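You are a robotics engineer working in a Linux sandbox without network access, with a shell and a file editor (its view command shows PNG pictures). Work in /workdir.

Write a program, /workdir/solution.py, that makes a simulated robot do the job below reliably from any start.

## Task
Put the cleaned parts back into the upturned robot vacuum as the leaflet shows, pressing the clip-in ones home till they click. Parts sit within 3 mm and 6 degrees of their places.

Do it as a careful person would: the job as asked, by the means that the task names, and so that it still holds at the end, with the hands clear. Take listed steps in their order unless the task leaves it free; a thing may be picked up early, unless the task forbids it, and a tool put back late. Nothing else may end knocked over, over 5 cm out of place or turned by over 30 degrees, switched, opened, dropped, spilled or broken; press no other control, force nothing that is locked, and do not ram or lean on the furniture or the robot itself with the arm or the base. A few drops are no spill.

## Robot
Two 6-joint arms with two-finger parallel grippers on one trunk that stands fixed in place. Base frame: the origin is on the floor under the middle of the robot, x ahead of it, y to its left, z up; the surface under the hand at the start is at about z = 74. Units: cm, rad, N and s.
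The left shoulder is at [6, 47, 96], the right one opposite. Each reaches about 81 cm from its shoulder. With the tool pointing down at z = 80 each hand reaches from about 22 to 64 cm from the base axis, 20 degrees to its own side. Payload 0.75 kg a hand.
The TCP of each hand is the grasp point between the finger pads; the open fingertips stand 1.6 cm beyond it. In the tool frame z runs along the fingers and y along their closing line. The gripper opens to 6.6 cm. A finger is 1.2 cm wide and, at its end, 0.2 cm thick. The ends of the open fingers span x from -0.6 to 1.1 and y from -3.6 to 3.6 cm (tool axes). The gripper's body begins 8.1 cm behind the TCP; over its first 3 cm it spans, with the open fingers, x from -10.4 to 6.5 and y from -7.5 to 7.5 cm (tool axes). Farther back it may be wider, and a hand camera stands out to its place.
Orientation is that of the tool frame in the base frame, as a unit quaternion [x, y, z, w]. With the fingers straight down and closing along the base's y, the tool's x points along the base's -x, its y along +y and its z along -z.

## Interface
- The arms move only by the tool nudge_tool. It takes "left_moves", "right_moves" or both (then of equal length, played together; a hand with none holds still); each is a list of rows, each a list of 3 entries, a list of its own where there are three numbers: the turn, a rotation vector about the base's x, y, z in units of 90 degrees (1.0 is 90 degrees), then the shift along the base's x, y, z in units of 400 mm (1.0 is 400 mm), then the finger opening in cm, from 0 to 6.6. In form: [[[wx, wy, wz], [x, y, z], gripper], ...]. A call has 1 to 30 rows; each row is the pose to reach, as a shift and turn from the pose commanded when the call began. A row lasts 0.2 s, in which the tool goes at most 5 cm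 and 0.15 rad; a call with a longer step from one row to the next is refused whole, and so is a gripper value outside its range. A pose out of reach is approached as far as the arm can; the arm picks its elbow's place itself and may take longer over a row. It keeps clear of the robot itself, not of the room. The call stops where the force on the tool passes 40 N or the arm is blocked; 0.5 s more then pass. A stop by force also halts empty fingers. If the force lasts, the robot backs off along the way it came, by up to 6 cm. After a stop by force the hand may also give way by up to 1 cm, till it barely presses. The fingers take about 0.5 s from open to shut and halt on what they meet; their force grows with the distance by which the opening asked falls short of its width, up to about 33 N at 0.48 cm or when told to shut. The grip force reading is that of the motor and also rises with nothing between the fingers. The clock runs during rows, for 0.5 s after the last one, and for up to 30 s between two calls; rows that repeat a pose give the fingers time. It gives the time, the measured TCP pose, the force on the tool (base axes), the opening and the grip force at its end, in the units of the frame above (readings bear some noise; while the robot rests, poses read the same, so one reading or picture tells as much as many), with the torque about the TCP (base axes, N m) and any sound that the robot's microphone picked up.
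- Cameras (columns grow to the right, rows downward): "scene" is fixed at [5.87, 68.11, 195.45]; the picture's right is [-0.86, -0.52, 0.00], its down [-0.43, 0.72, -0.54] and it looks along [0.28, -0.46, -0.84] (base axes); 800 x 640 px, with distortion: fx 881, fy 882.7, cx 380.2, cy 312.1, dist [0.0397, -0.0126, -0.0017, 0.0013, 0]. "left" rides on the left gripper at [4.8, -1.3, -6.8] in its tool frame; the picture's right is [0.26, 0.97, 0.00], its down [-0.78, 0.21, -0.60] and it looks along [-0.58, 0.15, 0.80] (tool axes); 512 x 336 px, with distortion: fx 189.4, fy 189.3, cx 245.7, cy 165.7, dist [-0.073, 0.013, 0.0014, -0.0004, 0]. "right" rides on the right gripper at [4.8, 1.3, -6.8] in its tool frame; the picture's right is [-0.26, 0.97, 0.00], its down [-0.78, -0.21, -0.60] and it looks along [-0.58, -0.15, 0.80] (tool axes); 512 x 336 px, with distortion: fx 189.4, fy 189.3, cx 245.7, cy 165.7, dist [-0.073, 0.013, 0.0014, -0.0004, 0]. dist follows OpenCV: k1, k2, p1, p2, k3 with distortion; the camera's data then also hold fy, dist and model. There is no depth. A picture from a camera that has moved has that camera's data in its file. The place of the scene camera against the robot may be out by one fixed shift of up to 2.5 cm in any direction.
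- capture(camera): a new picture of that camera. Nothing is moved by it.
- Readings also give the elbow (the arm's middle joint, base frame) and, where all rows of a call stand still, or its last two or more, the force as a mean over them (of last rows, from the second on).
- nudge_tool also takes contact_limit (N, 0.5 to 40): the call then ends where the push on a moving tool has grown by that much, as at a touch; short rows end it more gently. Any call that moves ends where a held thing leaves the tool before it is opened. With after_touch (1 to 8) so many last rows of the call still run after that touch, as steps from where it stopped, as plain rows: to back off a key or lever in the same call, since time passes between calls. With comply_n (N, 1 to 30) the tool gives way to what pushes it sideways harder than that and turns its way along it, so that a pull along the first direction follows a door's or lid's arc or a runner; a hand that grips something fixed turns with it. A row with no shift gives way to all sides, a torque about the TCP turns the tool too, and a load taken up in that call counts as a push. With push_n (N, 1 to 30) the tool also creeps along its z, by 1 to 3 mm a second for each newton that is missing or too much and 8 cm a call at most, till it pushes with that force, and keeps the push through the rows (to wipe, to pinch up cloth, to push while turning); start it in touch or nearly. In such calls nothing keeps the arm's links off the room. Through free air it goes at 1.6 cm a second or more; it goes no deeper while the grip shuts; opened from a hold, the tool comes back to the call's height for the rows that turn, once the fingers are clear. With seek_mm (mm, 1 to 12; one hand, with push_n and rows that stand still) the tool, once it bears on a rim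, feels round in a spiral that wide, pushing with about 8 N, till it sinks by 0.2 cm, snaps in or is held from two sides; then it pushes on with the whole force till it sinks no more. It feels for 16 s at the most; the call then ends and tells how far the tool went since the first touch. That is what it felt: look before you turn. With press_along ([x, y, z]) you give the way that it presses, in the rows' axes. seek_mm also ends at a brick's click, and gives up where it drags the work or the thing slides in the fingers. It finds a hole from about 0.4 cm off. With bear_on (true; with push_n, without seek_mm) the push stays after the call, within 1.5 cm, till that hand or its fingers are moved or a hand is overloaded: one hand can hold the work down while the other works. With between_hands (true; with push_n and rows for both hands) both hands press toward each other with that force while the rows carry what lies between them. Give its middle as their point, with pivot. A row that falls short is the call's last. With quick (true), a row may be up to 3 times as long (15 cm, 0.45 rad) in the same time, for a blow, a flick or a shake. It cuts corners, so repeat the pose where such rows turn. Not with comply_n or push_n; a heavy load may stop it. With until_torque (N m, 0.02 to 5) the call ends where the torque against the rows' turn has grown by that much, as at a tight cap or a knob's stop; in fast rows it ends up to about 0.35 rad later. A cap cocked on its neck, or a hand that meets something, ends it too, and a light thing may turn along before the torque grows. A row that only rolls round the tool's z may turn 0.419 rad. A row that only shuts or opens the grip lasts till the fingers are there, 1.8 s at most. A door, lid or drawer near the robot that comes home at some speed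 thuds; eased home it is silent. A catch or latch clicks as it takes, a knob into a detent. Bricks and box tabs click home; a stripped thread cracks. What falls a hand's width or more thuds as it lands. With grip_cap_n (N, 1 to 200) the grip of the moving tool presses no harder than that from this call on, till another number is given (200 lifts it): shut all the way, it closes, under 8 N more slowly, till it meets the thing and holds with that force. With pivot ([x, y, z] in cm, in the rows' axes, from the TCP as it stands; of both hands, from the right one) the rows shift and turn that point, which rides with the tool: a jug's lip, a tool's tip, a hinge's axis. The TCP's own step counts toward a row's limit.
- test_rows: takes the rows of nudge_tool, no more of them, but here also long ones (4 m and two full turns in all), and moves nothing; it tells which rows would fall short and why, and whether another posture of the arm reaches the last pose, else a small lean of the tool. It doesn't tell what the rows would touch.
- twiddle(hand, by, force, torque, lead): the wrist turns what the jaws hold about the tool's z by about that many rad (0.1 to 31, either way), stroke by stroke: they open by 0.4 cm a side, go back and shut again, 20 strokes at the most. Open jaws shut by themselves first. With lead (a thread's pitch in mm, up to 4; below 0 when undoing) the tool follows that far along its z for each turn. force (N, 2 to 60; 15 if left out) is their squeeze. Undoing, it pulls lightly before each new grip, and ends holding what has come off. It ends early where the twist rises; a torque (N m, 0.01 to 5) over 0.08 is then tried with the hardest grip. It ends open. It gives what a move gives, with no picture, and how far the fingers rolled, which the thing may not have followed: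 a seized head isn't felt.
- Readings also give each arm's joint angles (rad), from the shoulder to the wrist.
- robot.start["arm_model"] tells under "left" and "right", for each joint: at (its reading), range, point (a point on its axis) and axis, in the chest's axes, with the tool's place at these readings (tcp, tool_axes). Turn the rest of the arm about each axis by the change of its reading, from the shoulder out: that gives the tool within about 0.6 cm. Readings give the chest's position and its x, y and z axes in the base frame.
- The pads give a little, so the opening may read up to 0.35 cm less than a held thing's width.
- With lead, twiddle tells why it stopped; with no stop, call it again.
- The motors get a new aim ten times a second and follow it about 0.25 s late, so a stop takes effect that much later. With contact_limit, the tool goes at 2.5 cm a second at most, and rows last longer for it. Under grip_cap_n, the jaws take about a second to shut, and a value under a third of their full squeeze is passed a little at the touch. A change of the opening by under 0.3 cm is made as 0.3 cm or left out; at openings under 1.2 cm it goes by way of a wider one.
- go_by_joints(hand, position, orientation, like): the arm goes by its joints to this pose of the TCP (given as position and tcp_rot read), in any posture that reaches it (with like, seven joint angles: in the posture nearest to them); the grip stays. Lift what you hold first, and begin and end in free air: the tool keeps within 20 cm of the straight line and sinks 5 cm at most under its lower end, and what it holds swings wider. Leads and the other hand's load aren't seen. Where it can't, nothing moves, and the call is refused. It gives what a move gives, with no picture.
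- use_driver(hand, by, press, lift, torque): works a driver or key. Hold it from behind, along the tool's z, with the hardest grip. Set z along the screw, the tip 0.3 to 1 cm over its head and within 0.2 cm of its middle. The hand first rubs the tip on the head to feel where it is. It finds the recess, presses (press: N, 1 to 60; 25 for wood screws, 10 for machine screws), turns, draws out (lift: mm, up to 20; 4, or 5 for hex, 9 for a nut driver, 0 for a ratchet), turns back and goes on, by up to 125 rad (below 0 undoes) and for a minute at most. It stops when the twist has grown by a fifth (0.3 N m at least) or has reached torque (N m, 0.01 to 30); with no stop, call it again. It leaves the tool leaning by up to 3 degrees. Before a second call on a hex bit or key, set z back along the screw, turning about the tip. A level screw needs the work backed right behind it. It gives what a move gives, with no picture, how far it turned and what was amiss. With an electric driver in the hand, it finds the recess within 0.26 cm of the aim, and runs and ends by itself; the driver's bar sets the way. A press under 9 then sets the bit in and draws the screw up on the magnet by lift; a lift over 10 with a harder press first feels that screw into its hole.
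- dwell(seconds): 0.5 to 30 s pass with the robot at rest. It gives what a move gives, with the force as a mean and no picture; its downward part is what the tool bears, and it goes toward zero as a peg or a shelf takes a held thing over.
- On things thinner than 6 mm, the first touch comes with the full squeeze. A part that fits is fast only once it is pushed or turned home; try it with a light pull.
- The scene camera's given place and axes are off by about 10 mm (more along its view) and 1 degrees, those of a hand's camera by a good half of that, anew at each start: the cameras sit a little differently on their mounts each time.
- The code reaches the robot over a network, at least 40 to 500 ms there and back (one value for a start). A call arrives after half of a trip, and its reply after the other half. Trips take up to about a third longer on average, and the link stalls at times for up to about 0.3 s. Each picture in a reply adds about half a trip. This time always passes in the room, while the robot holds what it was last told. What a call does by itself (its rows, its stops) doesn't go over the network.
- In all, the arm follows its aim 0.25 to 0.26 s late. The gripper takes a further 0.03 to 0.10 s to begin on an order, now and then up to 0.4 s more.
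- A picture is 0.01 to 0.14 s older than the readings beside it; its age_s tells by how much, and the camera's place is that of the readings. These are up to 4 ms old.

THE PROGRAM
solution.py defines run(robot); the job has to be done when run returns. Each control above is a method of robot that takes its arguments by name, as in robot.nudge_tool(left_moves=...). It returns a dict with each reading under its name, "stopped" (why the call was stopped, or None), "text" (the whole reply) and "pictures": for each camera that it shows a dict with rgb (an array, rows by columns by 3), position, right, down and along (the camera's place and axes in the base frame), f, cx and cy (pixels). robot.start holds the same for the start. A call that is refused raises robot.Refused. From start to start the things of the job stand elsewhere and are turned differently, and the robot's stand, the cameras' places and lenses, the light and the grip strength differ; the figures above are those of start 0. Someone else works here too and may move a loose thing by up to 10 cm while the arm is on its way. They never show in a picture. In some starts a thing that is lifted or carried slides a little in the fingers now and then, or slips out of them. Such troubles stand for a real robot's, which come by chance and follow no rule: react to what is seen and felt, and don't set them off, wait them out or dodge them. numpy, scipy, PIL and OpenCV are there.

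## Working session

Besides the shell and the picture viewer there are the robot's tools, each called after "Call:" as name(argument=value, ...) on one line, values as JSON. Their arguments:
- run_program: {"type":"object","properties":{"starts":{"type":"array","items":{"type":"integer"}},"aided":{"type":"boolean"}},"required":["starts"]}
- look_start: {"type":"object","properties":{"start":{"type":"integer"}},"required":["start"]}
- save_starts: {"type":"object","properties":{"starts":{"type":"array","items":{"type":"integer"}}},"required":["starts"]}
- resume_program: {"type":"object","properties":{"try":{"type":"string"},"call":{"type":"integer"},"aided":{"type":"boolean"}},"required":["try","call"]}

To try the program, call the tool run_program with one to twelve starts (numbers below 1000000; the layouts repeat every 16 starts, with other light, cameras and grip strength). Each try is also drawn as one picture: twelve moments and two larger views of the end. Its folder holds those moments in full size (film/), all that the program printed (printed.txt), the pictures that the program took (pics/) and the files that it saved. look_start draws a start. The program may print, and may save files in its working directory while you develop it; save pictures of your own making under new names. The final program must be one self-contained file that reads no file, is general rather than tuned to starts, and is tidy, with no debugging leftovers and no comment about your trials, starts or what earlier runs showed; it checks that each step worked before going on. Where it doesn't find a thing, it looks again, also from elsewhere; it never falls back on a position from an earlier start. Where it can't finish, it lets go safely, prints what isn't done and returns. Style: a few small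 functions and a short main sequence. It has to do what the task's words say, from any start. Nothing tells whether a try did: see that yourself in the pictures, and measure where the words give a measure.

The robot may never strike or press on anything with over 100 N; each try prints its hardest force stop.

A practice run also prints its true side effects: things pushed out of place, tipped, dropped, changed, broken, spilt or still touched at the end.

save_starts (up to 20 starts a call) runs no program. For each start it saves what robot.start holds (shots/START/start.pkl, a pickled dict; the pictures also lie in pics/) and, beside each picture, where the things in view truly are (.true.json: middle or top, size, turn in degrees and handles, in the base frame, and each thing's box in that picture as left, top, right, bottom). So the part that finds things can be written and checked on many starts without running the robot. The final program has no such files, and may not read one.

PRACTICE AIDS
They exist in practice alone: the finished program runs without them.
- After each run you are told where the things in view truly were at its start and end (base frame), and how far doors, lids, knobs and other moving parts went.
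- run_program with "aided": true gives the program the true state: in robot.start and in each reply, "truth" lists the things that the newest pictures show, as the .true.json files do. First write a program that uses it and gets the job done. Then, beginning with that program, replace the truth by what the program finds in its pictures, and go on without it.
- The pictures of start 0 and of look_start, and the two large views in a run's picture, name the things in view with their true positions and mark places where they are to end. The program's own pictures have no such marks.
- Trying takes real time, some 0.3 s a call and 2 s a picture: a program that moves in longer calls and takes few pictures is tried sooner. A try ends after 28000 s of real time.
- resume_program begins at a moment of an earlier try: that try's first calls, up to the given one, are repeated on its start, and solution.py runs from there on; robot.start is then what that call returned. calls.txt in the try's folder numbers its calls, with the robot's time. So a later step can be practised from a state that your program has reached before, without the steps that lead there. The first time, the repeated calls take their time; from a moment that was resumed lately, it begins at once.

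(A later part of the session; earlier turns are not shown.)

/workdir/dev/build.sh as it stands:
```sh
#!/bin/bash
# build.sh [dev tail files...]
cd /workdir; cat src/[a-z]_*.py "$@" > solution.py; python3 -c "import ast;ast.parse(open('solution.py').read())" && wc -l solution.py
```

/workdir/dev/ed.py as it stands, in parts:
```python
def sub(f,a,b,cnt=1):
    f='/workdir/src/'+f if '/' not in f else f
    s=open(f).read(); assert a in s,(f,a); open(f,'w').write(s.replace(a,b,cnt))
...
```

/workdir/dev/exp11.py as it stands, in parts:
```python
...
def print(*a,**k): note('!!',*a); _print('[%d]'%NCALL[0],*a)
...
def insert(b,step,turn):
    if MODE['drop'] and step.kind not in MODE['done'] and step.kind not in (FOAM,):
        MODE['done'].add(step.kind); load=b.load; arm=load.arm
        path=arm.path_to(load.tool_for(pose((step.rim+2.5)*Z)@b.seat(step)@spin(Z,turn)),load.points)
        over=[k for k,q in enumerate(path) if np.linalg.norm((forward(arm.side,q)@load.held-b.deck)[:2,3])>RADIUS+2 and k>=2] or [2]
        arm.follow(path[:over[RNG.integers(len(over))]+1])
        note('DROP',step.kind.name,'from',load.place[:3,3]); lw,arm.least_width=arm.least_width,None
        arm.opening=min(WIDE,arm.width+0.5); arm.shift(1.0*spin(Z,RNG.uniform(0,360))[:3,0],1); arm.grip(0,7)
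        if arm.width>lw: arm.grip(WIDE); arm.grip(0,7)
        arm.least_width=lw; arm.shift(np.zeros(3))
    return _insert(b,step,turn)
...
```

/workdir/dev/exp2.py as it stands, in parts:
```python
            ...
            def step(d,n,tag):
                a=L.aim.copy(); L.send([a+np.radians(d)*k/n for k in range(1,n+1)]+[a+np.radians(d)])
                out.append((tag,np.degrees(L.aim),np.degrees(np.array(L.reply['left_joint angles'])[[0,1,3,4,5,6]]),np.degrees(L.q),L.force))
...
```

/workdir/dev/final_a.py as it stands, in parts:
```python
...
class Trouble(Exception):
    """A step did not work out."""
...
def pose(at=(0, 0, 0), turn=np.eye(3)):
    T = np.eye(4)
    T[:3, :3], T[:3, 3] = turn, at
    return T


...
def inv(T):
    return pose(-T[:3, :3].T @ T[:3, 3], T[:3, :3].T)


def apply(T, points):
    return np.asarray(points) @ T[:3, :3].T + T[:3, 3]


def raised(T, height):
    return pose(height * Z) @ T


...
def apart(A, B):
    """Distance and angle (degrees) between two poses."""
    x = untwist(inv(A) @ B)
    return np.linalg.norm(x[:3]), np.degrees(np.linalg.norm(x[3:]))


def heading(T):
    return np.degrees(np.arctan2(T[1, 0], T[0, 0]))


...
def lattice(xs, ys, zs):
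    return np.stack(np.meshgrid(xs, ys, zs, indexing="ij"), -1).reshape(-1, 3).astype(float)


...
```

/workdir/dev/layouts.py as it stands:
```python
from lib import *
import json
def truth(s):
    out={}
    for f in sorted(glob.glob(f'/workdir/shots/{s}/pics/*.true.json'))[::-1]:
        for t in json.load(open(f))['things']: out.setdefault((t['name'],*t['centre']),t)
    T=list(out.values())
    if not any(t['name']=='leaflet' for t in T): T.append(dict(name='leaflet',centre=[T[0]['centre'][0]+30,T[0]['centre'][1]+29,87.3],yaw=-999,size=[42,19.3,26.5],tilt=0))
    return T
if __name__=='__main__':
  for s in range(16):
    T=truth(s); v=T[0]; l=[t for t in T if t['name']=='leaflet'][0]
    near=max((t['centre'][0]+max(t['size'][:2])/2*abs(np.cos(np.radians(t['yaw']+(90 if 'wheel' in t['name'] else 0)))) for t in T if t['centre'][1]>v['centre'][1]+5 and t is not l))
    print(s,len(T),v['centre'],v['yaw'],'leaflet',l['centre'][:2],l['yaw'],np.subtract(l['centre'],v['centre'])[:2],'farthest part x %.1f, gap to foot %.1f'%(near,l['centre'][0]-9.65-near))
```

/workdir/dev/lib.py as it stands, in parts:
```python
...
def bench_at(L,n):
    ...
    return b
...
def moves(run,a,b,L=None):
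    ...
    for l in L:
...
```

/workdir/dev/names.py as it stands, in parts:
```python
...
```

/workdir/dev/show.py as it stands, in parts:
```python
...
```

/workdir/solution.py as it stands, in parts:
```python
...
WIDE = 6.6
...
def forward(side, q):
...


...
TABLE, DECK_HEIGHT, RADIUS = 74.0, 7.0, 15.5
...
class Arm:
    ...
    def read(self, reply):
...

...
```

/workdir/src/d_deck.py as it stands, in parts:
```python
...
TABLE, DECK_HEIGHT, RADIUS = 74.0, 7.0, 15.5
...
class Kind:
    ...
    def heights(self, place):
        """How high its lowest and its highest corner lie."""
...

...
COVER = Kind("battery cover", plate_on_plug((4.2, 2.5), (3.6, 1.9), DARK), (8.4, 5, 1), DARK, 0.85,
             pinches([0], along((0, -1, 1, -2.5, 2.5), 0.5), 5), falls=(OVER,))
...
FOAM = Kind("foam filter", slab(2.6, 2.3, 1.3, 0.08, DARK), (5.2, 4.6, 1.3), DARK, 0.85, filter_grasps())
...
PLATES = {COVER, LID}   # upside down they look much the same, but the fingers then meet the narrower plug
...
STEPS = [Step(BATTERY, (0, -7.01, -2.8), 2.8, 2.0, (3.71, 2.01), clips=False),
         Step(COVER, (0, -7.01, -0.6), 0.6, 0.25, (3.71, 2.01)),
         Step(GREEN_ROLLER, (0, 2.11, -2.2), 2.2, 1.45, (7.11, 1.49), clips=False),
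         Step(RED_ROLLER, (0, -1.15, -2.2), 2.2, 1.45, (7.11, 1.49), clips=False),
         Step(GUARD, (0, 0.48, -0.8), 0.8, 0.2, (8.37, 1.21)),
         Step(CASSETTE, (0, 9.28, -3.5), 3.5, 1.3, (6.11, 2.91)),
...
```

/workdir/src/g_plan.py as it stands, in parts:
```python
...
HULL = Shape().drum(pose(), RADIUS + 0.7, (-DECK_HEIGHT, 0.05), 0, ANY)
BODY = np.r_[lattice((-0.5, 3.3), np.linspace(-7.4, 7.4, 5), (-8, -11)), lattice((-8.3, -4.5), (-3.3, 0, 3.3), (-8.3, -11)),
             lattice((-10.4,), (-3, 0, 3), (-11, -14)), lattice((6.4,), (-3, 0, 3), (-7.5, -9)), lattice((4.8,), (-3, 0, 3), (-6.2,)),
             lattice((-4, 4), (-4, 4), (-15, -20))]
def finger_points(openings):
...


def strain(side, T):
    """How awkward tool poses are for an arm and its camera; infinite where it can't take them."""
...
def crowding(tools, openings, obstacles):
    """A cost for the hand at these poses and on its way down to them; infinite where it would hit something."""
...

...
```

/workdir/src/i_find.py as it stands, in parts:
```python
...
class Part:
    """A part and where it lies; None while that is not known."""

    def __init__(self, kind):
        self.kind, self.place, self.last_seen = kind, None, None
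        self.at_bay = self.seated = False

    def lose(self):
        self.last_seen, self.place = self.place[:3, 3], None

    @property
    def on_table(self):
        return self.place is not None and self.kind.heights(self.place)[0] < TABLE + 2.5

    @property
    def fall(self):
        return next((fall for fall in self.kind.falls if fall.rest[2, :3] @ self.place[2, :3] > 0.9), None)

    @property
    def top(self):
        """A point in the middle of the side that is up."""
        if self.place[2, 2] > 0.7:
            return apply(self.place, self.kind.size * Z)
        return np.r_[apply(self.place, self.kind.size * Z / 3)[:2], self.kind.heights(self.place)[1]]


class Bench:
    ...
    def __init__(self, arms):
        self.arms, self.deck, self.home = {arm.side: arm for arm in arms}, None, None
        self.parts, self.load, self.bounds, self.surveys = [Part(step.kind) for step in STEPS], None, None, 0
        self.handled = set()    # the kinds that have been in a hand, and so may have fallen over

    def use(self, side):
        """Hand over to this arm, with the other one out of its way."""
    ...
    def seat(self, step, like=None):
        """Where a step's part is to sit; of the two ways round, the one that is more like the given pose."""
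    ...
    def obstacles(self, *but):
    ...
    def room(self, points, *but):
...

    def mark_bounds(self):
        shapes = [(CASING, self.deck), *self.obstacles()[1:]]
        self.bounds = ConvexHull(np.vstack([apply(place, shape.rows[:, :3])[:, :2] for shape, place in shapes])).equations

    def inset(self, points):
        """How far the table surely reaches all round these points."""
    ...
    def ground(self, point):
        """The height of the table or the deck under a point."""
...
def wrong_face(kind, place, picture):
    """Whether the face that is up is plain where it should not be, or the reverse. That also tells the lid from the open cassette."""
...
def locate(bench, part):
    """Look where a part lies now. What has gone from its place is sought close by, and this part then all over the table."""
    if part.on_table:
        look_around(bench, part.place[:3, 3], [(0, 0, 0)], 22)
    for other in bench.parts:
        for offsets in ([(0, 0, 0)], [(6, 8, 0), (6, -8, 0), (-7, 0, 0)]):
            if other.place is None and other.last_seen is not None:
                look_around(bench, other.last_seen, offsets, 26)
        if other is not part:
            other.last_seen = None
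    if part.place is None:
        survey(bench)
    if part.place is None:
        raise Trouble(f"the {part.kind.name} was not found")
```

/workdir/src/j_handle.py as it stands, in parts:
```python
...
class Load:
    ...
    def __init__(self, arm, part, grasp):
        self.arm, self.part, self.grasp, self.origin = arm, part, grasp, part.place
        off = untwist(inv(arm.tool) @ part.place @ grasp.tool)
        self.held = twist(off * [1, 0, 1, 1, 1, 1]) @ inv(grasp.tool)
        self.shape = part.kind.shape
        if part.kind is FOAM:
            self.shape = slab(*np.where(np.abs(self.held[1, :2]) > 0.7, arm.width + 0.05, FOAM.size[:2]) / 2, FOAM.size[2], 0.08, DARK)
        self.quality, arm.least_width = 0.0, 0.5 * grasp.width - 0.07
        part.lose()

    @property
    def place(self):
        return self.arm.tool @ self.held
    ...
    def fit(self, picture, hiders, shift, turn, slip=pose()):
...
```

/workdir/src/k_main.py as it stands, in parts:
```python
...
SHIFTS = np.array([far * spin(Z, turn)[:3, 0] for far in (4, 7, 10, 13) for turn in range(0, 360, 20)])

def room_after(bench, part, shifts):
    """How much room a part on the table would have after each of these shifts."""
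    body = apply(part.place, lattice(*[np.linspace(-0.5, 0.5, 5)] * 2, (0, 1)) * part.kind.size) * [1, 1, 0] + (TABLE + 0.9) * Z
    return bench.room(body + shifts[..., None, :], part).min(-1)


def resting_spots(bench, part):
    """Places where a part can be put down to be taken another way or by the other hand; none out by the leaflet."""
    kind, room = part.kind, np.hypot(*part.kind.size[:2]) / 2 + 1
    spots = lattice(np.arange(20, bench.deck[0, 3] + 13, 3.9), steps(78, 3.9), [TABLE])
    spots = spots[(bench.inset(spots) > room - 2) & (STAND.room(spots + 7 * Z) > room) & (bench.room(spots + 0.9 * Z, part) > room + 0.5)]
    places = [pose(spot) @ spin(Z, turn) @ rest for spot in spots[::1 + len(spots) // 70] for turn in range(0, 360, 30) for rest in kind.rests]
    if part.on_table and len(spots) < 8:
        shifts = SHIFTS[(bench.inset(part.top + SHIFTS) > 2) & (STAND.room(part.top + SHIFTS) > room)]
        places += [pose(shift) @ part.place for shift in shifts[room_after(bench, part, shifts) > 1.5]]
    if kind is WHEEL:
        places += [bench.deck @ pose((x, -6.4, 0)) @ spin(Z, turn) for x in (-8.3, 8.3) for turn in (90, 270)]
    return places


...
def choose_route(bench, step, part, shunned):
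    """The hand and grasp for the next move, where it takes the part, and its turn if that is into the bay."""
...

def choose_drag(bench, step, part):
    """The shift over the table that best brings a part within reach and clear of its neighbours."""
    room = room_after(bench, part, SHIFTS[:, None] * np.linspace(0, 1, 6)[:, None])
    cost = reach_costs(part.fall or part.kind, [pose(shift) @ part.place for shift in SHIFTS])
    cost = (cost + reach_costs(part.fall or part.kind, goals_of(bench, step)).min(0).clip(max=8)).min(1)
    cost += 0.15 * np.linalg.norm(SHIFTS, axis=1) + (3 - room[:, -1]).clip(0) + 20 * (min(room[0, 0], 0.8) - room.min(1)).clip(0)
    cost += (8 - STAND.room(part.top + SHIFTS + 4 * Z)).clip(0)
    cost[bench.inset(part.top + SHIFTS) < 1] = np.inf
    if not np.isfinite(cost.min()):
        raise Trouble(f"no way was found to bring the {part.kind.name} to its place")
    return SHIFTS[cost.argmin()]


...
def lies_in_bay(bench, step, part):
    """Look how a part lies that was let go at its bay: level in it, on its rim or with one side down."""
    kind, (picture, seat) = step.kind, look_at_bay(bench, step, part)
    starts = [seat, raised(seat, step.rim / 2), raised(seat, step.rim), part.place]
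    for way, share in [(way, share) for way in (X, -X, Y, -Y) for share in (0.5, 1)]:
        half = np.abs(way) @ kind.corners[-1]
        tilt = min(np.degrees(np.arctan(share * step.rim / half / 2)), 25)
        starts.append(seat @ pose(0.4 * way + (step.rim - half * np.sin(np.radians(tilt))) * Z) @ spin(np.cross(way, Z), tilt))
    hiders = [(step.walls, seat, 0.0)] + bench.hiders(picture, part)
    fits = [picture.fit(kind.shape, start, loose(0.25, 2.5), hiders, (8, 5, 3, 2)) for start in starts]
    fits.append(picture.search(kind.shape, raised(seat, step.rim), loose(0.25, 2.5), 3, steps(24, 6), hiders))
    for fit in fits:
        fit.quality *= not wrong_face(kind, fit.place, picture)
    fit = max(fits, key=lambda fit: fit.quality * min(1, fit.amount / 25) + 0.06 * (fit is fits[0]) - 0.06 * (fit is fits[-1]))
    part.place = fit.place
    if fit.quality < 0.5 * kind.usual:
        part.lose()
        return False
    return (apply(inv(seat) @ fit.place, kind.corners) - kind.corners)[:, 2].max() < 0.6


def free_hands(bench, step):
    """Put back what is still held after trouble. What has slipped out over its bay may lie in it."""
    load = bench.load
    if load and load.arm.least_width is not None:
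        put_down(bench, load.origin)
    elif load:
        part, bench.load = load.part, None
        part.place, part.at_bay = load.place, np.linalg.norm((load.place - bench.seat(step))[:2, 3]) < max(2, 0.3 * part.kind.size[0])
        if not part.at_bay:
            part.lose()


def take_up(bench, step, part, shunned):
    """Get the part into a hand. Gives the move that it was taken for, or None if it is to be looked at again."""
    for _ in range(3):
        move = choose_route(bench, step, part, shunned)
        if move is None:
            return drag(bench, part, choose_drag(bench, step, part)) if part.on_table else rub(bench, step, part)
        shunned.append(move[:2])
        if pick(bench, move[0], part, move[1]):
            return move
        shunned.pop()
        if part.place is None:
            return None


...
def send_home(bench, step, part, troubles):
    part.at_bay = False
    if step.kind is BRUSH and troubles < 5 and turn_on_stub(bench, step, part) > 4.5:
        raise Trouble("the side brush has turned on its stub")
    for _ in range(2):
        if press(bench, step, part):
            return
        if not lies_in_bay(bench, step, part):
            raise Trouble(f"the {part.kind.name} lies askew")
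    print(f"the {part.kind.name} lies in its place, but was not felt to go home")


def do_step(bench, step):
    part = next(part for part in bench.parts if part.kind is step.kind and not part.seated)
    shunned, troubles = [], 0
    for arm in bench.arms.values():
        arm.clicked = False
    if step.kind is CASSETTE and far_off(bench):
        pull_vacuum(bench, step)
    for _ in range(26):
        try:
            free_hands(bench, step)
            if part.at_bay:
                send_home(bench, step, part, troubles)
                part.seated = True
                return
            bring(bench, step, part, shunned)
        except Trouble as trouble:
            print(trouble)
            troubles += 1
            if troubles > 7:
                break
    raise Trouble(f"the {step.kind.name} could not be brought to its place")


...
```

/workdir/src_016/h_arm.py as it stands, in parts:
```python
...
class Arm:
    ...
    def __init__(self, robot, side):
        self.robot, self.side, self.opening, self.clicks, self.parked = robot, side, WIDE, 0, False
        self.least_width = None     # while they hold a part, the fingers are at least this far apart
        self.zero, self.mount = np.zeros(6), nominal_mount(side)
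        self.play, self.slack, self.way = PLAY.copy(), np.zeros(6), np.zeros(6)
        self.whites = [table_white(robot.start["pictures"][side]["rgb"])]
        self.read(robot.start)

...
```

```bash
cd /workdir/dev; sed -i "s/T = pose([0-9.]* \* T\[:3, 2\] \* \[1, 1, 0\]) @ T/T = pose(3 * T[:3, 2] * [1, 1, 0]) @ T/" ../src/j_handle.py; cat > /tmp/e1.py <<'E'
from ed import *
sub('i_find.py','''    def mark_bounds(self):''','''    def bed(self, part):
        """A plate that has turned over seems to lie too low. Fingers that went so deep would take its rim, and not tell it by the width."""
        if part.kind in PLATES & self.handled and abs(part.place[2, 2]) > 0.99:
            part.place = raised(part.place, max(0, self.ground(part.place[:3, 3]) - part.kind.heights(part.place)[0]))

    def mark_bounds(self):''')
sub('i_find.py','''    if part.place is None:
        raise Trouble(f"the {part.kind.name} was not found")''','''    if part.place is None:
        part.at_bay = part.kind in bench.handled    # it may have dropped in
        raise Trouble(f"the {part.kind.name} was not found")''')
sub('j_handle.py','''        part.lose()
        return False
    if apart(planned''','''        part.lose()
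        return False
    bench.bed(part)
    if apart(planned''')
sub('k_main.py','''    for _ in range(3):
        move = choose_route(''','''    bench.bed(part)
    for _ in range(3):
        move = choose_route(''')
sub('k_main.py','''        fit.quality *= not wrong_face(kind, fit.place, picture)
''','''        fit.quality *= not wrong_face(kind, fit.place, picture)
    if kind is FOAM:    # its edges hardly show at the bottom of the cassette
        fits[0].quality = max(fits[0].quality, 0.45)
''')
sub('k_main.py','''            raise Trouble(f"the {part.kind.name} lies askew")
''','''            raise Trouble(f"the {part.kind.name} lies askew")
    if step.kind in PLATES and troubles < 3:
        part.place = raised(bench.seat(step, part.place), step.rim)
        raise Trouble(f"the {part.kind.name} does not click in, and may be upside down")
''')
sub('k_main.py','''def room_after(bench, part, shifts):
    """How much room a part on the table would have after each of these shifts."""
    body = apply(part.place, lattice(''','''def room_after(bench, part, place, shifts):
    """How much room a part at a place on the table would have after each of these shifts."""
    body = apply(place, lattice(''')
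sub('k_main.py','room_after(bench, part, shifts) > 1.5','room_after(bench, part, part.place, shifts) > 1.5')
sub('k_main.py','room = room_after(bench, part, SHIFTS[:, None]','room = room_after(bench, part, part.place, SHIFTS[:, None]')
sub('k_main.py','''def free_hands(bench, step):
    """Put back what is still held after trouble. What has slipped out over its bay may lie in it."""
    load = bench.load
    if load and load.arm.least_width is not None:
''','''def roomy_spot(bench, load):
    """The place on the table that a part came from, or one close by if it may have been leaning on something there."""
    shifts = np.r_[[0 * Z], SHIFTS[bench.inset(load.origin[:3, 3] + SHIFTS) > 2]]
    tools = np.array([pose(shift) for shift in shifts]) @ load.origin @ load.grasp.tool
    cost = strain(load.arm.side, tools) + crowding(tools, np.full(len(tools), load.grasp.release), bench.obstacles())
    cost += 0.3 * np.linalg.norm(shifts, axis=1) + 4 * (2 - room_after(bench, load.part, load.origin, shifts)).clip(0)
    return pose(shifts[cost.argmin()]) @ load.origin


def free_hands(bench, step):
    """Put back what is still held after trouble. What has slipped out over its bay may lie in it."""
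    load = bench.load
    if load and load.arm.least_width is not None:
        if load.tipped and bench.ground(load.origin[:3, 3]) == TABLE:
            load.origin = roomy_spot(bench, load)
''')
E
PYTHONPATH=.:$PYTHONPATH python3 /tmp/e1.py; python3 - <<'E'
from lib import *
L=load('024_start5')
for n in (245,339,381,429):
    b=bench_at(L,n); p=b.parts[2]; m=choose_route(b,STEPS[2],p,[])
    class D: pass
    l=D(); l.origin=p.place; l.grasp=m[1]; l.part=p; l.arm=b.arms[m[0]]; p.lose()
    s=roomy_spot(b,l); print(n,(s-l.origin)[:3,3],room_after(b,p,l.origin,np.array([0*Z,(s-l.origin)[:3,3]])))
E
cd ../runs; show(){ awk -v a=$2 -v b=$3 '{n=substr($1,2,length($1)-2)+0; if(n>=a&&n<=b) print}' $1/trace.txt | grep -v "approach\|check\|lower\|deck_again\|lean" | cut -c1-170; }; show 024_start5 1055 1360;  echo; show 024_start7 125 505; echo; show 024_start7 780 930
```

```text
245 [0. 0. 0.] [2.524 2.524]
339 [ 0.695 -3.939  0.   ] [-0.685  0.329]
381 [ 2.    -3.464  0.   ] [-0.843  0.785]
429 [ 0.695 -3.939  0.   ] [-0.797  0.931]
[1055] pick n15 True w5.49 up None
[1056] DROP cassette lid from [ 63.66 -33.44  87.58]
[1057] HEARD thud F [12.4 -0.2 -0.3]
[1059] !! a part is no longer in the fingers
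[1061] locate n2 cassette lid at [ 63.72 -33.63 74.09] up 1.00 TRUE ([63.6, -33.7, 74.5], 0)
[1061] choose_route n0 cassette lid right w5.6 tilt -25/-25 turn 0 from [ 64. -34.] to [55. -5.]
[1078] pick n17 True w5.49 up None
[1192] HEARD snap F [ 2.1  1.2 16.4]
[1194] press n20 HOME clicked True
[1194] !! DONE cassette lid
[1198] locate n4 swivel caster at [52.76 20.3 73.68] up 1.00 TRUE ([52.6, 20.2, 75.7], 0)
[1198] choose_route n0 swivel caster left w3.1 tilt -4/-5 turn 0 from [53. 20.] to [34. -3.]
[1218] pick n20 True w2.94 up None
[1219] DROP swivel caster from [52.77 20.31 87.45]
[1220] HEARD thud F [-1.9  2.1 -2.8]
[1222] !! a part is no longer in the fingers
[1224] locate n2 swivel caster at [50.86 22.17 75.33] up -0.01 TRUE ([49.6, 23.2, 75.5], 91)
[1224] choose_route n0 swivel caster left w3.1 tilt -1/0 turn None from [51. 22.] to [43. 37.]
[1240] pick n16 True w2.97 up None
[1259] locate n3 swivel caster at [43.36 36.66 75.47] up -0.00 TRUE ([43.4, 34.9, 75.5], 91)
[1259] choose_route n0 swivel caster left w3.1 tilt 50/-40 turn None from [43. 37.] to [43. 20.]
[1276] pick n17 True w2.94 up None
[1297] locate n3 swivel caster at [43.56 19.7 73.97] up 1.00 TRUE ([43.6, 19.6, 75.7], 0)
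[1297] choose_route n0 swivel caster left w3.1 tilt -5/-5 turn 180 from [44. 20.] to [34. -3.]
[1300] pick n3 False w6.60 up 1.0
[1300] choose_route n0 swivel caster left w3.1 tilt -5/-5 turn 0 from [44. 20.] to [34. -3.]
[1321] pick n21 True w2.94 up None
[1355] HEARD snap F [ 2.1 -2.9 16.9]
[1357] press n19 HOME clicked True
[1357] !! DONE swivel caster
[1360] locate n3 wheel unit at [33.08 42.5 75.64] up 0.00 TRUE None
[1360] choose_route n0 wheel unit left w5.3 tilt -10/-10 turn None from [33. 42.] to [33. 42.]

[125] DROP battery pack from [51.37 19.99 88.72]
[126] HEARD thud F [-4.2  5.5  0.2]
[128] !! a part is no longer in the fingers
[130] locate n2 battery pack at [51.68 18.36 75.89] up -0.00 TRUE ([53.1, 18.0, 75.9], 90)
[130] choose_route n0 battery pack left w2.0 tilt 5/50 turn None from [52. 18.] to [51. 28.]
[152] pick n22 True w1.99 up None
[173] locate n4 battery pack at [51.16 27.06 74.04] up 1.00 TRUE ([51.7, 26.5, 75.0], 0)
[173] choose_route n0 battery pack left w3.8 tilt 15/15 turn 0 from [51. 27.] to [38. -7.]
[189] pick n16 True w3.72 up None
[231] press n15 HOME clicked False
[231] !! DONE battery pack
[235] locate n4 battery cover at [41.26 41.03 74.07] up 1.00 TRUE ([42.0, 40.6, 74.5], 0)
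[235] choose_route n0 battery cover left w5.0 tilt 20/20 turn 180 from [41. 41.] to [38. -7.]
[249] pick n14 True w4.87 up None
[250] DROP battery cover from [46.25 11.83 87.91]
[253] !! a part is no longer in the fingers
[255] locate n2 battery cover at [54.75 10.2 73.72] up 1.00 TRUE ([55.2, 9.5, 74.5], 180)
[255] choose_route n0 NONE battery cover at [54.75 10.2 73.72]
[268] drag n13 battery cover by [-2. 3.46 0. ] TRUE deck xy [-18.6 8.2] foot -7.0 yaw -105 tilt 180 vac [45.1, -7.0] -90.0
[271] locate n3 battery cover at [52.46 12.98 73.62] up 1.00 TRUE ([55.2, 9.5, 74.5], 180)
[271] choose_route n0 NONE battery cover at [52.46 12.98 73.62]
[285] drag n14 battery cover by [ 3.76 -1.37 0. ] TRUE deck xy [-17.4 10.8] foot -7.0 yaw -105 tilt 180 vac [45.1, -7.0] -90.0
[288] locate n3 battery cover at [56.67 10.36 74.12] up 1.00 TRUE ([55.2, 9.5, 74.5], 180)
[288] choose_route n0 NONE battery cover at [56.67 10.36 74.12]
[316] drag n28 battery cover by [-3.06 2.57 0. ] TRUE deck xy [-19.6 7.8] foot -7.0 yaw -104 tilt 180 vac [45.1, -7.0] -90.0
[319] locate n3 battery cover at [52.56 13.19 73.59] up 1.00 TRUE ([52.9, 12.6, 74.5], 180)
[319] choose_route n0 NONE battery cover at [52.56 13.19 73.59]
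[332] drag n13 battery cover by [ 3.76 -1.37 0. ] TRUE deck xy [-18.1 11.1] foot -7.0 yaw -105 tilt 180 vac [45.1, -7.0] -90.0
[335] locate n3 battery cover at [56.47 11.25 73.73] up 1.00 TRUE ([56.2, 11.1, 74.5], 180)
[335] choose_route n0 NONE battery cover at [56.47 11.25 73.73]
[348] drag n13 battery cover by [-3.76 1.37 0. ] TRUE deck xy [-19.3 8.6] foot -7.0 yaw -104 tilt 180 vac [45.1, -7.0] -90.0
[351] locate n3 battery cover at [52.43 13.15 73.59] up 1.00 TRUE ([56.2, 11.1, 74.5], 180)
[351] choose_route n0 NONE battery cover at [52.43 13.15 73.59]
[364] drag n13 battery cover by [ 3.76 -1.37 0. ] TRUE deck xy [-17.5 10.8] foot -7.0 yaw -105 tilt 180 vac [45.1, -7.0] -90.0
[367] locate n3 battery cover at [56.83 10.27 74.2 ] up 1.00 TRUE ([56.2, 11.1, 74.5], 180)
[367] choose_route n0 NONE battery cover at [56.83 10.27 74.2 ]
[384] drag n17 battery cover by [-3.06 2.57 0. ] TRUE deck xy [-19.8 7.7] foot -7.0 yaw -105 tilt 180 vac [45.1, -7.0] -90.0
[387] locate n3 battery cover at [52.46 13.33 73.58] up 1.00 TRUE ([52.8, 12.8, 74.5], 180)
[387] choose_route n0 NONE battery cover at [52.46 13.33 73.58]
[400] drag n13 battery cover by [ 3.76 -1.37 0. ] TRUE deck xy [-18. 10.7] foot -7.0 yaw -105 tilt 180 vac [45.1, -7.0] -90.0
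[403] locate n3 battery cover at [56.55 10.85 74.12] up 1.00 TRUE ([55.8, 11.0, 74.5], 180)
[403] choose_route n0 NONE battery cover at [56.55 10.85 74.12]
[426] drag n23 battery cover by [-3.06 2.57 0. ] TRUE deck xy [-20.7 7.4] foot -7.0 yaw -106 tilt 180 vac [45.1, -7.0] -90.0
[429] locate n3 battery cover at [52.11 14.27 73.56] up 1.00 TRUE ([52.5, 13.7, 74.5], 180)
[429] choose_route n0 battery cover left w5.0 tilt -15/-15 turn 0 from [52. 14.] to [38. -7.]
[445] pick n16 True w4.90 up None
[486] press n14 NOT HOME clicked False
[488] lies_in_bay n2 True [-0.08 -0.05 -0.06] [-0.4 -0.2 -0.9] TRUE deck xy [-0.1 -7. ] foot 0.0 yaw 179 tilt 180 vac [45.1, -7.0] -90.0
[498] press n10 NOT HOME clicked False
[500] lies_in_bay n2 True [-0.08 -0.06 -0.07] [-0.3 -0.2 -0.8] TRUE deck xy [-0.1 -7.1] foot 0.0 yaw 179 tilt 180 vac [45.1, -7.0] -90.0
[500] !! the battery cover lies in its place, but was not felt to go home
[500] !! DONE battery cover
[502] locate n2 green roller at [ 34.91 -33.19 74.08] up 1.00 TRUE None
[502] choose_route n0 green roller right w2.6 tilt 0/0 turn 0 from [ 35. -33.] to [47. -6.]

[780] pick n23 True w0.11 up None
[781] DROP dust cassette from [ 62.67 -14.35  88.13]
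[784] !! a part is no longer in the fingers
[786] locate n2 dust cassette at [ 62.83 -12.84 73.92] up 1.00 TRUE ([62.8, -13.8, 76.0], 0)
[786] choose_route n0 dust cassette right w0.2 tilt 44/45 turn None from [ 63. -13.] to [ 36. -39.]
[816] pick n30 True w0.20 up None
[835] locate n2 dust cassette at [ 36.18 -38.94 73.45] up 1.00 TRUE ([35.3, -39.4, 76.0], 0)
[835] choose_route n0 dust cassette right w0.2 tilt 25/25 turn 0 from [ 36. -39.] to [54. -6.]
[855] pick n20 True w0.11 up None
[926] HEARD snap F [ 5.9  5.5 22.9]
[928] press n23 HOME clicked True
[928] !! DONE dust cassette
```

```bash
cd /workdir/dev; cat > /tmp/t2.py <<'E'
from feas import *
for run,ns in (('024_start7',(255,271,288,319,335,351)),('024_start12',(239,253,267,281))):
    L=load(run)
    for n in ns:
        b=bench_at(L,n); b.handled={COVER}; p=b.parts[1]; b.bed(p); m=choose_route(b,STEPS[1],p,[]); at=p.place
        p.place=at@COVER.falls[0].rest; m2=choose_route(b,STEPS[1],p,[]); 
        print(run,n,at[:3,3],m and m[0],m2 and m2[0], None if m2 else choose_drag(b,STEPS[1],p))
E
PYTHONPATH=.:$PYTHONPATH python3 /tmp/t2.py
```

```text
024_start7 255 [54.754 10.196 74.036] None None [-2.     3.464  0.   ]
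024_start7 271 [52.455 12.976 74.036] None None [ 3.759 -1.368  0.   ]
024_start7 288 [56.675 10.357 74.124] None None [-3.064  2.571  0.   ]
024_start7 319 [52.562 13.185 74.03 ] None None [ 3.759 -1.368  0.   ]
024_start7 335 [56.471 11.25  74.019] None None [-3.759  1.368  0.   ]
024_start7 351 [52.427 13.145 74.032] None None [ 3.759 -1.368  0.   ]
024_start12 239 [33.663 16.201 74.052] left left None
024_start12 253 [33.318 10.008 74.027] right left None
024_start12 267 [33.261  7.38  74.028] right left None
024_start12 281 [33.463  4.512 74.029] left left None
```

```bash
cd /workdir/dev; cat > /tmp/e1.py <<'E'
from ed import *
sub('k_main.py','''def choose_drag(bench, step, part):
    """The shift over the table that best brings a part within reach and clear of its neighbours."""''','''def has_route(bench, step, part, shift):
    place, part.place = part.place, pose(shift) @ part.place
    move, part.place = choose_route(bench, step, part, []), place
    return move is not None


def choose_drag(bench, step, part):
    """The shift over the table that best brings a part within reach and clear of its neighbours."""''')
sub('k_main.py','''    if not np.isfinite(cost.min()):
        raise Trouble(f"no way was found to bring the {part.kind.name} to its place")
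    return SHIFTS[cost.argmin()]
''','''    shifts = [SHIFTS[k] for k in np.argsort(cost)[:20] if cost[k] < cost.min() + 12]
    if not shifts:
        raise Trouble(f"no way was found to bring the {part.kind.name} to its place")
    return next((shift for shift in shifts if has_route(bench, step, part, shift)), shifts[0])
''')
E
PYTHONPATH=.:$PYTHONPATH python3 /tmp/e1.py; cat > /tmp/t2.py <<'E'
from feas import *
for run,ns in (('024_start7',(255,271,288,319,335,351)),):
    L=load(run)
    for n in ns:
        b=bench_at(L,n); b.handled={COVER}; p=b.parts[1]; b.bed(p); at=p.place; out=[]
        for T in (at,at@COVER.falls[0].rest):
            p.place=T; t0=time.time(); s=choose_drag(b,STEPS[1],p); out.append((s.round(1),has_route(b,STEPS[1],p,s),room_after(b,p,T,s*np.linspace(0,1,6)[:,None]).round(1),round(time.time()-t0)))
        print(run,n,at[:3,3],out,flush=True)
E
PYTHONPATH=.:$PYTHONPATH python3 /tmp/t2.py & python3 feas.py 6 12 15; wait
```

```text
024_start7 255 [54.754 10.196 74.036] [(array([-2. ,  3.5,  0. ]), True, array([0.1, 0.6, 1. , 1.6, 2.3, 2. ]), 0), (array([-2. ,  3.5,  0. ]), True, array([0.1, 0.6, 1. , 1.6, 2.3, 2. ]), 0)]
024_start7 271 [52.455 12.976 74.036] [(array([4., 0., 0.]), True, array([2.1, 2.3, 2. , 1.9, 1.7, 1.5]), 1), (array([4., 0., 0.]), True, array([2.1, 2.3, 2. , 1.9, 1.7, 1.5]), 0)]
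024_start7 288 [56.675 10.357 74.124] [(array([4., 0., 0.]), True, array([1.3, 1.7, 2.1, 2.4, 2.8, 2.8]), 1), (array([4., 0., 0.]), True, array([1.3, 1.7, 2.1, 2.4, 2.8, 2.8]), 0)]
024_start7 319 [52.562 13.185 74.03 ] [(array([ 3.8, -1.4,  0. ]), True, array([2.2, 2.3, 2. , 2.1, 2.2, 2.4]), 0), (array([4., 0., 0.]), True, array([2.2, 2. , 1.7, 1.6, 1.4, 1.2]), 0)]
024_start7 335 [56.471 11.25  74.019] [(array([-3.1,  2.6,  0. ]), True, array([1.9, 2.1, 2.2, 1.8, 1.5, 1.3]), 1), (array([-3.1,  2.6,  0. ]), True, array([1.9, 2.1, 2.2, 1.8, 1.5, 1.3]), 0)]
024_start7 351 [52.427 13.145 74.032] [(array([ 3.8, -1.4,  0. ]), True, array([2.2, 2.2, 2. , 2. , 2.1, 2.3]), 1), (array([4., 0., 0.]), True, array([2.2, 2.1, 1.8, 1.7, 1.5, 1.3]), 0)]
6 [39.  3.] (0.4) dustc:R-20/-20>R35/35[3] drag[-7  0] wheeu:L15/15>L50/-40>R0/0 10s
12 [ 48. -10.] (0.7) drag[-9  3] wheeu:L-35/55>R5/5 wheeu:L0/0>L-35/55>L30/30 sideb:L35/35>R25/25 5s
15 [47.  0.] (5.6) PULL drag[-10   0] wheeu:L0/0>L-35/55>R0/0 wheeu:L-35/55>L-5/-5 5s
```

```bash
cd /workdir/dev; cat > /tmp/t2.py <<'E'
from feas import *
L=load('024_start7'); b=bench_at(L,271); b.handled={COVER}; p=b.parts[1]; b.bed(p); at=p.place
print([(q.kind.name,q.place[:2,3].round(),round(heading(q.place))) for q in b.parts if q.place is not None and q.place[1,3]>0], b.deck[:2,3])
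for y in range(10,-7,-2):
    print(y,''.join('#' if room_after(b,p,at,np.array([[x,y,0.]]))[0]<0 else 'o' if has_route(b,STEPS[1],p,np.array([x,y,0.])) else '.' for x in range(-10,11,1)),flush=True)
E
PYTHONPATH=.:$PYTHONPATH python3 /tmp/t2.py
```

```text
[('battery cover', array([52., 13.]), -14), ('swivel caster', array([34., 30.]), -129), ('wheel unit', array([39., 23.]), -60), ('wheel unit', array([40., 14.]), 117), ('side brush', array([60., 17.]), 173), ('side brush', array([52., 38.]), 53)] [44.943 -6.493]
10 #####oooooooooooooooo
8 #####ooooooo#####oooo
6 ####ooooooooo########
4 ######oooooo####o####
2 ######oooooo#o#######
0 ######......ooooooooo
-2 ##########......ooooo
-4 ###############......
-6 ##################...
```

```bash
cd /workdir/dev; cat > /tmp/e1.py <<'E'
from ed import *
sub('k_main.py','''    return next((shift for shift in shifts if has_route(bench, step, part, shift)), shifts[0])
''','''    return max(shifts, key=lambda shift: sum(has_route(bench, step, part, share * shift) for share in (0.7, 1)))
''')
sub('k_main.py','np.argsort(cost)[:20] if cost[k] < cost.min() + 12]','np.argsort(cost)[:16] if cost[k] < cost.min() + 5]')
E
PYTHONPATH=.:$PYTHONPATH python3 /tmp/e1.py; cat > /tmp/t2.py <<'E'
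from feas import *
for run,ns in (('024_start7',(255,271,288,319,335,351)),):
    L=load(run)
    for n in ns:
        b=bench_at(L,n); b.handled={COVER}; p=b.parts[1]; b.bed(p); at=p.place; out=[]
        for T in (at,):
            p.place=T; t0=time.time(); s=choose_drag(b,STEPS[1],p); out.append((s.round(1),has_route(b,STEPS[1],p,.7*s),has_route(b,STEPS[1],p,s),room_after(b,p,T,s*np.linspace(0,1,6)[:,None]).round(1),round(time.time()-t0)))
        print(run,n,at[:3,3],out,flush=True)
E
PYTHONPATH=.:$PYTHONPATH python3 /tmp/t2.py & python3 feas.py 6 12 15; wait; grep -h " drag " ../runs/0{18,20}_*/trace.txt | cut -c1-90
```

```text
024_start7 255 [54.754 10.196 74.036] [(array([3.1, 2.6, 0. ]), True, True, array([0.1, 0.9, 1.6, 2.4, 1.9, 1.3]), 5)]
024_start7 271 [52.455 12.976 74.036] [(array([4., 0., 0.]), True, True, array([2.1, 2.3, 2. , 1.9, 1.7, 1.5]), 2)]
024_start7 288 [56.675 10.357 74.124] [(array([-2. ,  3.5,  0. ]), True, True, array([1.3, 1.7, 2.1, 2. , 1.4, 0.9]), 2)]
024_start7 319 [52.562 13.185 74.03 ] [(array([ 3.8, -1.4,  0. ]), True, True, array([2.2, 2.3, 2. , 2.1, 2.2, 2.4]), 2)]
024_start7 335 [56.471 11.25  74.019] [(array([-3.1,  2.6,  0. ]), True, True, array([1.9, 2.1, 2.2, 1.8, 1.5, 1.3]), 2)]
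024_start7 351 [52.427 13.145 74.032] [(array([ 6.6, -2.4,  0. ]), True, True, array([2.2, 2. , 2.1, 2.3, 2.5, 2.7]), 2)]
6 [39.  3.] (0.4) dustc:R-20/-20>R35/35[3] drag[-7  0] wheeu:L15/15>L50/-40>R0/0 20s
12 [ 48. -10.] (0.7) drag[-9  3] wheeu:L-35/55>R5/5 wheeu:L0/0>L-35/55>L30/30 sideb:L35/35>R25/25 11s
15 [47.  0.] (5.6) PULL drag[-10   0] wheeu:L0/0>L-35/55>R0/0 wheeu:L-35/55>L-5/-5 8s
[469] drag n13 foam filter by [3.06 2.57 0. ]
[609] drag n15 cassette lid by [-9.4 3.42 0. ]
[746] drag n21 cassette lid by [-10. 0. 0.]
[675] drag n24 cassette lid by [-7. 0. 0.]
```

```bash
cd /workdir/runs; show(){ awk -v a=$2 -v b=$3 '{n=substr($1,2,length($1)-2)+0; if(n>=a&&n<=b) print}' $1/trace.txt | grep -v "approach\|check\|lower\|deck_again\|lean" | cut -c1-170; }; show 024_start1 240 340; show 024_start1 1130 1236; echo; show 024_start0 190 260;  show 024_start12 120 201; cd ../dev; python3 - <<'E'
s=open('exp11.py').read()
s=s.replace("over=[k for k,q in enumerate(path) if np.linalg.norm((forward(arm.side,q)@load.held-b.deck)[:2,3])>RADIUS+2 and k>=2] or [2]","over=list(range(2,len(path)))")
s=s.replace(" and step.kind not in (FOAM,):",":")
open('exp11.py','w').write(s)
E
cd ..; dev/build.sh dev/hooks.py dev/trace.py dev/exp11.py; python3 dev/names.py solution.py
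```

```text
[241] locate n4 battery cover at [32.83 38.77 73.92] up 1.00 TRUE ([32.7, 38.8, 74.5], 0)
[241] UPSET battery cover 2 left 10 10
[256] pick n15 True w4.89 up None
[278] UPSET battery cover 1 left -50 55
[295] pick n17 True w4.89 up None
[316] locate n2 battery cover at [33.84 12.57 73.49] up 1.00 TRUE ([33.8, 12.5, 74.5], 180)
[316] choose_route n0 NONE battery cover at [33.84 12.57 73.49]
[328] drag n12 battery cover by [-2. -3.46 0. ] TRUE deck xy [-18.4 -13.7] foot -7.0 yaw -32 tilt 180 vac [46.2, -8.4] -89.0
[330] locate n2 battery cover at [32.29 9.79 73.48] up 1.00 TRUE ([32.2, 9.8, 74.5], 180)
[330] choose_route n0 NONE battery cover at [32.29 9.79 73.48]
[1130] press n14 HOME clicked True
[1130] !! DONE pleated filter
[1133] locate n3 cassette lid at [ 57.51 -51.23 74.14] up 1.00 TRUE ([57.5, -51.2, 74.5], 0)
[1133] UPSET cassette lid 1 right -51 55
[1150] pick n17 True w5.48 up None
[1168] locate n2 cassette lid at [ 35.98 -33.76 73.67] up 1.00 TRUE ([57.5, -51.2, 74.5], 0)
[1168] choose_route n0 cassette lid right w5.6 tilt -20/-20 turn 180 from [ 36. -34.] to [56. -8.]
[1188] pick n20 True w5.48 up None
[1217] press n12 NOT HOME clicked False
[1220] lies_in_bay n3 True [-0.35 0.01 -0.04] [0.2 -0.7 -0.3]
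[1232] press n12 NOT HOME clicked False
[1235] lies_in_bay n3 True [-0.47 0.14 -0.02] [0.6 -1.2 -0.7]
[1235] !! the cassette lid lies in its place, but was not felt to go home
[1235] !! DONE cassette lid

[191] pick n15 True w4.88 up None
[192] DROP battery cover from [50.63 23.67 88.1 ]
[195] !! a part is no longer in the fingers
[197] locate n2 battery cover at [50.39 23.79 73.9 ] up 1.00 TRUE ([49.7, 24.1, 74.5], 0)
[197] choose_route n0 battery cover left w5.0 tilt 40/40 turn 0 from [50. 24.] to [36. -2.]
[207] !! the fingers met something above the battery cover
[210] locate n3 battery cover at [50.42 23.75 73.95] up 1.00 TRUE ([49.7, 24.1, 74.5], 0)
[210] choose_route n0 battery cover left w5.0 tilt -30/-30 turn 0 from [50. 24.] to [36. -2.]
[225] pick n15 True w4.88 up None
[257] HEARD snap F [-0.3 -0.5 19.2]
[259] press n19 HOME clicked True
[259] !! DONE battery cover
[137] locate n3 battery pack at [50.16 28.05 73.84] up 1.00 TRUE ([49.9, 28.1, 75.0], 0)
[137] choose_route n0 battery pack left w3.8 tilt 35/35 turn 0 from [50. 28.] to [ 42. -10.]
[150] !! the fingers met something above the battery pack
[153] locate n3 battery pack at [50.11 28.03 73.85] up 1.00 TRUE ([49.9, 28.1, 75.0], 0)
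[153] choose_route n0 battery pack left w3.8 tilt -36/-35 turn 0 from [50. 28.] to [ 42. -10.]
[171] pick n18 True w3.72 up None
[201] press n14 HOME clicked False
[201] !! DONE battery pack
2085 solution.py
undefined {}
unused []
unread attrs {'n'}
```

```bash
cd /workdir/runs; show(){ awk -v a=$2 -v b=$3 '{n=substr($1,2,length($1)-2)+0; if(n>=a&&n<=b) print}' $1/trace.txt | cut -c1-170; }; show 024_start1 1006 1130 | grep -B3 -A2 HEARD; show 024_start0 197 208;  show 024_start12 137 151; cd ../dev; python3 - <<'E'
from lib import *
for run,a,b_,k in (('024_start0',199,208,1),('024_start12',139,151,0)):
    L=load(run); moves(run,a,b_,L); b=bench_at(L,b_-1)
    l=[x for x in L if x['n']==b_-1][0]; T=l['tool']
    for nm,pts in (('body',BODY),('fing',finger_points(6.6))):
        w=apply(T,pts); print(nm,'table',(w[:,2].min()-TABLE).round(2),[(p.kind.name,p.kind.shape.room(apply(inv(p.place),w)).min().round(1)) for p in b.parts if p.place is not None and p.kind.shape.room(apply(inv(p.place),w)).min()<3],'hull',HULL.room(apply(inv(b.deck),w)).min().round(1))
E
```

```text
[1112] lower n3 above -0.15 off [-0.01 -0.08] rot [-0.4 0.7 -0.6] F [3.3 1.6 0.8]
[1113] check n0 q1.23 w4.48 held [0.04 0.05 -0.18] [0.6 -0.6 -0.4]
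[1113] find_deck_again n0 q0.76 a85 d [ 0.01 -0. 0.01] | rel [0.07 0.03 2.1] [-0.8 -0.5 -0.2]
[1115] HEARD pop F [ 0.4 -0.3 -3.3]
[1116] HEARD snap F [ 0.2  0.5 -3.5]
[1124] approach n7 [-0.06 -0.07 -0.12] rot [-0.1 0.8 0.2]
[1129] lower n5 above 0.53 off [0.12 0.01] rot [ 0.6 -0.3 0.1] F [1.4 0.8 2.8]
[197] locate n2 battery cover at [50.39 23.79 73.9 ] up 1.00 TRUE ([49.7, 24.1, 74.5], 0)
[197] choose_route n0 battery cover left w5.0 tilt 40/40 turn 0 from [50. 24.] to [36. -2.]
[204] approach n4 [0.46 0.03 1.37] rot [-0.6 -1.3 0.6]
[207] lower n3 above 2.16 off [ 0.37 -0.36] rot [-0.9 -1.4 0.7] F [-2.6 1.8 7.2]
[207] !! the fingers met something above the battery cover
[137] locate n3 battery pack at [50.16 28.05 73.84] up 1.00 TRUE ([49.9, 28.1, 75.0], 0)
[137] choose_route n0 battery pack left w3.8 tilt 35/35 turn 0 from [50. 28.] to [ 42. -10.]
[145] approach n6 [-0.14 -0.02 0.15] rot [-0.2 -0.3 -0.3]
[150] lower n5 above 0.67 off [ 0.15 -0.09] rot [-0.4 0.5 -0.4] F [-5.7 0.3 3.4]
[150] !! the fingers met something above the battery pack
201 6 cmd [ 0.93 -0.46 -1.51] mv [ 0.46  0.09 -1.95] tip [48.17 23.35 77.24] dq [ 0.2  3.4  0.5 -9.1 -1.  10.6] F [-3.1, 3.4, 2.5]
202 2 cmd [-0.11 -0.12 -0.4 ] mv [-0.06 -0.11 -0.35] tip [48.12 23.24 76.88] dq [ 0.2  0.6 -0.2 -0.4  0.   0.7] F [-3.6, 3.6, 2.7]
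203 2 cmd [-0.11 -0.1  -0.4 ] mv [ 0.07 -0.12 -0.03] tip [48.19 23.11 76.85] dq [ 0.1  0.2  0.  -0.8  0.   1.3] F [-3.8, 5.0, 6.8]
204 2 cmd [-0.15 -0.12 -0.41] mv [ 0.11 -0.11 -0.02] tip [48.3  23.01 76.83] dq [ 0.1  0.3 -0.2 -0.7  0.2  1.2] F [-4.9, 5.2, 11.4]
205 2 cmd [-0.13 -0.1  -0.38] mv [ 0.05 -0.1  -0.05] tip [48.35 22.91 76.78] dq [ 0.2  0.2 -0.2 -0.5  0.2  0.8] F [-5.8, 6.2, 14.9]
206 2 cmd [-0.06 -0.02 -0.42] mv [ 0.15 -0.13 -0.01] tip [48.5  22.77 76.77] dq [ 0.1  0.3 -0.1 -1.   0.   1.3] F [-7.0, 6.6, 18.8]
207 2 cmd [0.   0.   0.58] mv [-0.29 -0.15 -0.22] tip [48.21 22.62 76.55] dq [ 0.2  0.1 -0.1  1.2 -0.1 -1.1] F [-2.6, 1.8, 7.2]
body table 4.59 [('wheel unit', np.float64(2.5))] hull 2.6
fing table 2.36 [('battery cover', np.float64(1.5)), ('wheel unit', np.float64(0.7)), ('wheel unit', np.float64(0.3))] hull 1.5
140 5 cmd [ 0.1   0.05 -1.39] mv [ 0.14  0.43 -1.42] tip [50.24 28.81 77.92] dq [-1.4  1.6  1.   2.5 -1.7 -3.7] F [-0.5, 1.0, 1.3]
141 2 cmd [-0.03 -0.17 -0.4 ] mv [ 0.07 -0.26 -0.32] tip [50.31 28.55 77.6 ] dq [ 0.2  0.3  0.   0.2 -0.7 -0.2] F [2.0, 0.3, 1.4]
142 2 cmd [-0.07 -0.1  -0.41] mv [-0.08 -0.09 -0.38] tip [50.23 28.46 77.22] dq [ 0.2  0.4  0.1  0.1 -0.3 -0.2] F [1.0, -0.4, 1.3]
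143 2 cmd [-0.08 -0.08 -0.42] mv [-0.06 -0.   -0.4 ] tip [50.17 28.46 76.82] dq [ 0.   0.4  0.2  0.1 -0.6 -0.3] F [1.8, 0.0, 1.6]
144 2 cmd [-0.03 -0.15 -0.28] mv [-0.09 -0.28 -0.29] tip [50.09 28.18 76.53] dq [ 0.3  0.2  0.1  0.2 -0.4 -0.1] F [2.0, -0.6, 1.2]
145 2 cmd [ 0.08  0.6  -0.07] mv [-0.07  0.11 -0.13] tip [50.02 28.29 76.41] dq [-0.1  0.1  0.1  0.   0.1 -0.6] F [-0.1, -1.0, 1.5]
146 2 cmd [ 0.5  -0.05 -0.09] mv [-0.02  0.01 -0.33] tip [50.   28.3  76.08] dq [ 0.   0.9 -0.9 -0.1  0.7  0. ] F [-8.0, -0.5, 2.9]
147 2 cmd [ 0.15  0.01 -0.36] mv [ 0.15  0.01 -0.32] tip [50.15 28.3  75.76] dq [-0.1  0.7 -0.7  0.   0.   0. ] F [-7.3, 0.8, 2.1]
148 2 cmd [ 0.05 -0.07 -0.36] mv [ 0.04  0.   -0.16] tip [50.18 28.3  75.6 ] dq [ 0.   0.2 -0.1  0.  -0.1  0. ] F [-6.7, 0.5, 3.3]
149 2 cmd [ 0.04  0.04 -0.33] mv [ 0.13 -0.09 -0.08] tip [50.31 28.22 75.52] dq [ 0.   0.4 -0.4  0.2  0.   0. ] F [-7.6, 0.4, 7.0]
150 2 cmd [0.  0.  0.4] mv [-0.    0.    0.01] tip [50.31 28.22 75.53] dq [0.  0.  0.  0.  0.1 0. ] F [-5.7, 0.3, 3.4]
body table 4.62 [] hull 21.7
fing table 1.4 [('battery pack', np.float64(1.5)), ('swivel caster', np.float64(0.4)), ('wheel unit', np.float64(-0.1)), ('side brush', np.float64(2.9))] hull 20.7
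```

```bash
cd /workdir/runs; cat */trace.txt | grep HEARD | sed 's/.*HEARD //; s/ F .*//' | sort | uniq -c; grep -B4 -A3 "HEARD.*pop" */trace.txt | cut -c1-150 | grep -v "check\|deck_again" | head -60; grep -n "clicked" ../src/*.py
```

```text
      1 pop
    289 snap
     30 thud
024_start1/trace.txt-[1109] approach n6 [ 0.05 -0.05 0.13] rot [-0.3 0.7 0.1]
024_start1/trace.txt-[1112] lower n3 above -0.15 off [-0.01 -0.08] rot [-0.4 0.7 -0.6] F [3.3 1.6 0.8]
024_start1/trace.txt:[1115] HEARD pop F [ 0.4 -0.3 -3.3]
024_start1/trace.txt-[1116] HEARD snap F [ 0.2  0.5 -3.5]
024_start1/trace.txt-[1124] approach n7 [-0.06 -0.07 -0.12] rot [-0.1 0.8 0.2]
024_start1/trace.txt-[1129] lower n5 above 0.53 off [0.12 0.01] rot [ 0.6 -0.3 0.1] F [1.4 0.8 2.8]
../src/h_arm.py:16:        self.robot, self.side, self.opening, self.clicked, self.parked = robot, side, WIDE, False, False
../src/h_arm.py:50:            self.clicked |= any(sound in str(reply.get("heard")) for sound in ("snap", "click"))
../src/i_find.py:88:    def clicked(self):
../src/i_find.py:90:        return any(arm.clicked for arm in self.arms.values())
../src/j_handle.py:219:    while not bench.clicked and force < 1.6 * most and np.linalg.norm(arm.force) < most:
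../src/j_handle.py:228:    return bench.clicked if step.clips else height < 0.35
../src/k_main.py:179:        arm.clicked = False
```

```bash
cd /workdir/dev; cat > /tmp/e1.py <<'E'
from ed import *
sub('h_arm.py','self.robot, self.side, self.opening, self.clicked, self.parked = robot, side, WIDE, False, False','self.robot, self.side, self.opening, self.clicks, self.parked = robot, side, WIDE, 0, False')
sub('h_arm.py','''self.clicked |= any(sound in str(reply.get("heard")) for sound in ("snap", "click"))''','''self.clicks += sum(sign * (sound in str(reply.get("heard"))) for sound, sign in (("snap", 1), ("click", 1), ("pop", -1)))''')
sub('i_find.py','''    @property
    def clicked(self):
        """Whether a click has been heard during the present step."""
        return any(arm.clicked for arm in self.arms.values())
''','''    @property
    def clicks(self):
        """How many catches have been heard to take, less those that have popped out again."""
        return sum(arm.clicks for arm in self.arms.values())

    @property
    def clicked(self):
        return self.clicks > self.earlier_clicks
''')
sub('i_find.py','''        self.handled = set()    # the kinds that have been in a hand, and so may have fallen over
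''','''        self.handled = set()        # the kinds that have been in a hand, and so may have fallen over
        self.earlier_clicks = 0     # those of the steps before the present one
''')
sub('k_main.py','''    shunned, troubles = [], 0
    for arm in bench.arms.values():
        arm.clicked = False
''','''    shunned, troubles, bench.earlier_clicks = [], 0, max(bench.earlier_clicks, bench.clicks)
''')
E
PYTHONPATH=.:$PYTHONPATH python3 /tmp/e1.py; cd ..; dev/build.sh dev/hooks.py dev/trace.py dev/exp11.py; python3 dev/names.py solution.py; python3 - <<'E'
import pickle
L=pickle.load(open('/workdir/runs/024_start1/log.pkl','rb'))
print([(l['n'],l['r']['heard']) for l in L if 'heard' in l['r']][:8])
E
```

```text
2088 solution.py
undefined {}
unused []
unread attrs {'n'}
[(879, 'snap'), (942, 'snap'), (1115, 'pop'), (1116, 'snap'), (1418, 'snap'), (1531, 'snap'), (1693, 'snap'), (1832, 'snap')]
```

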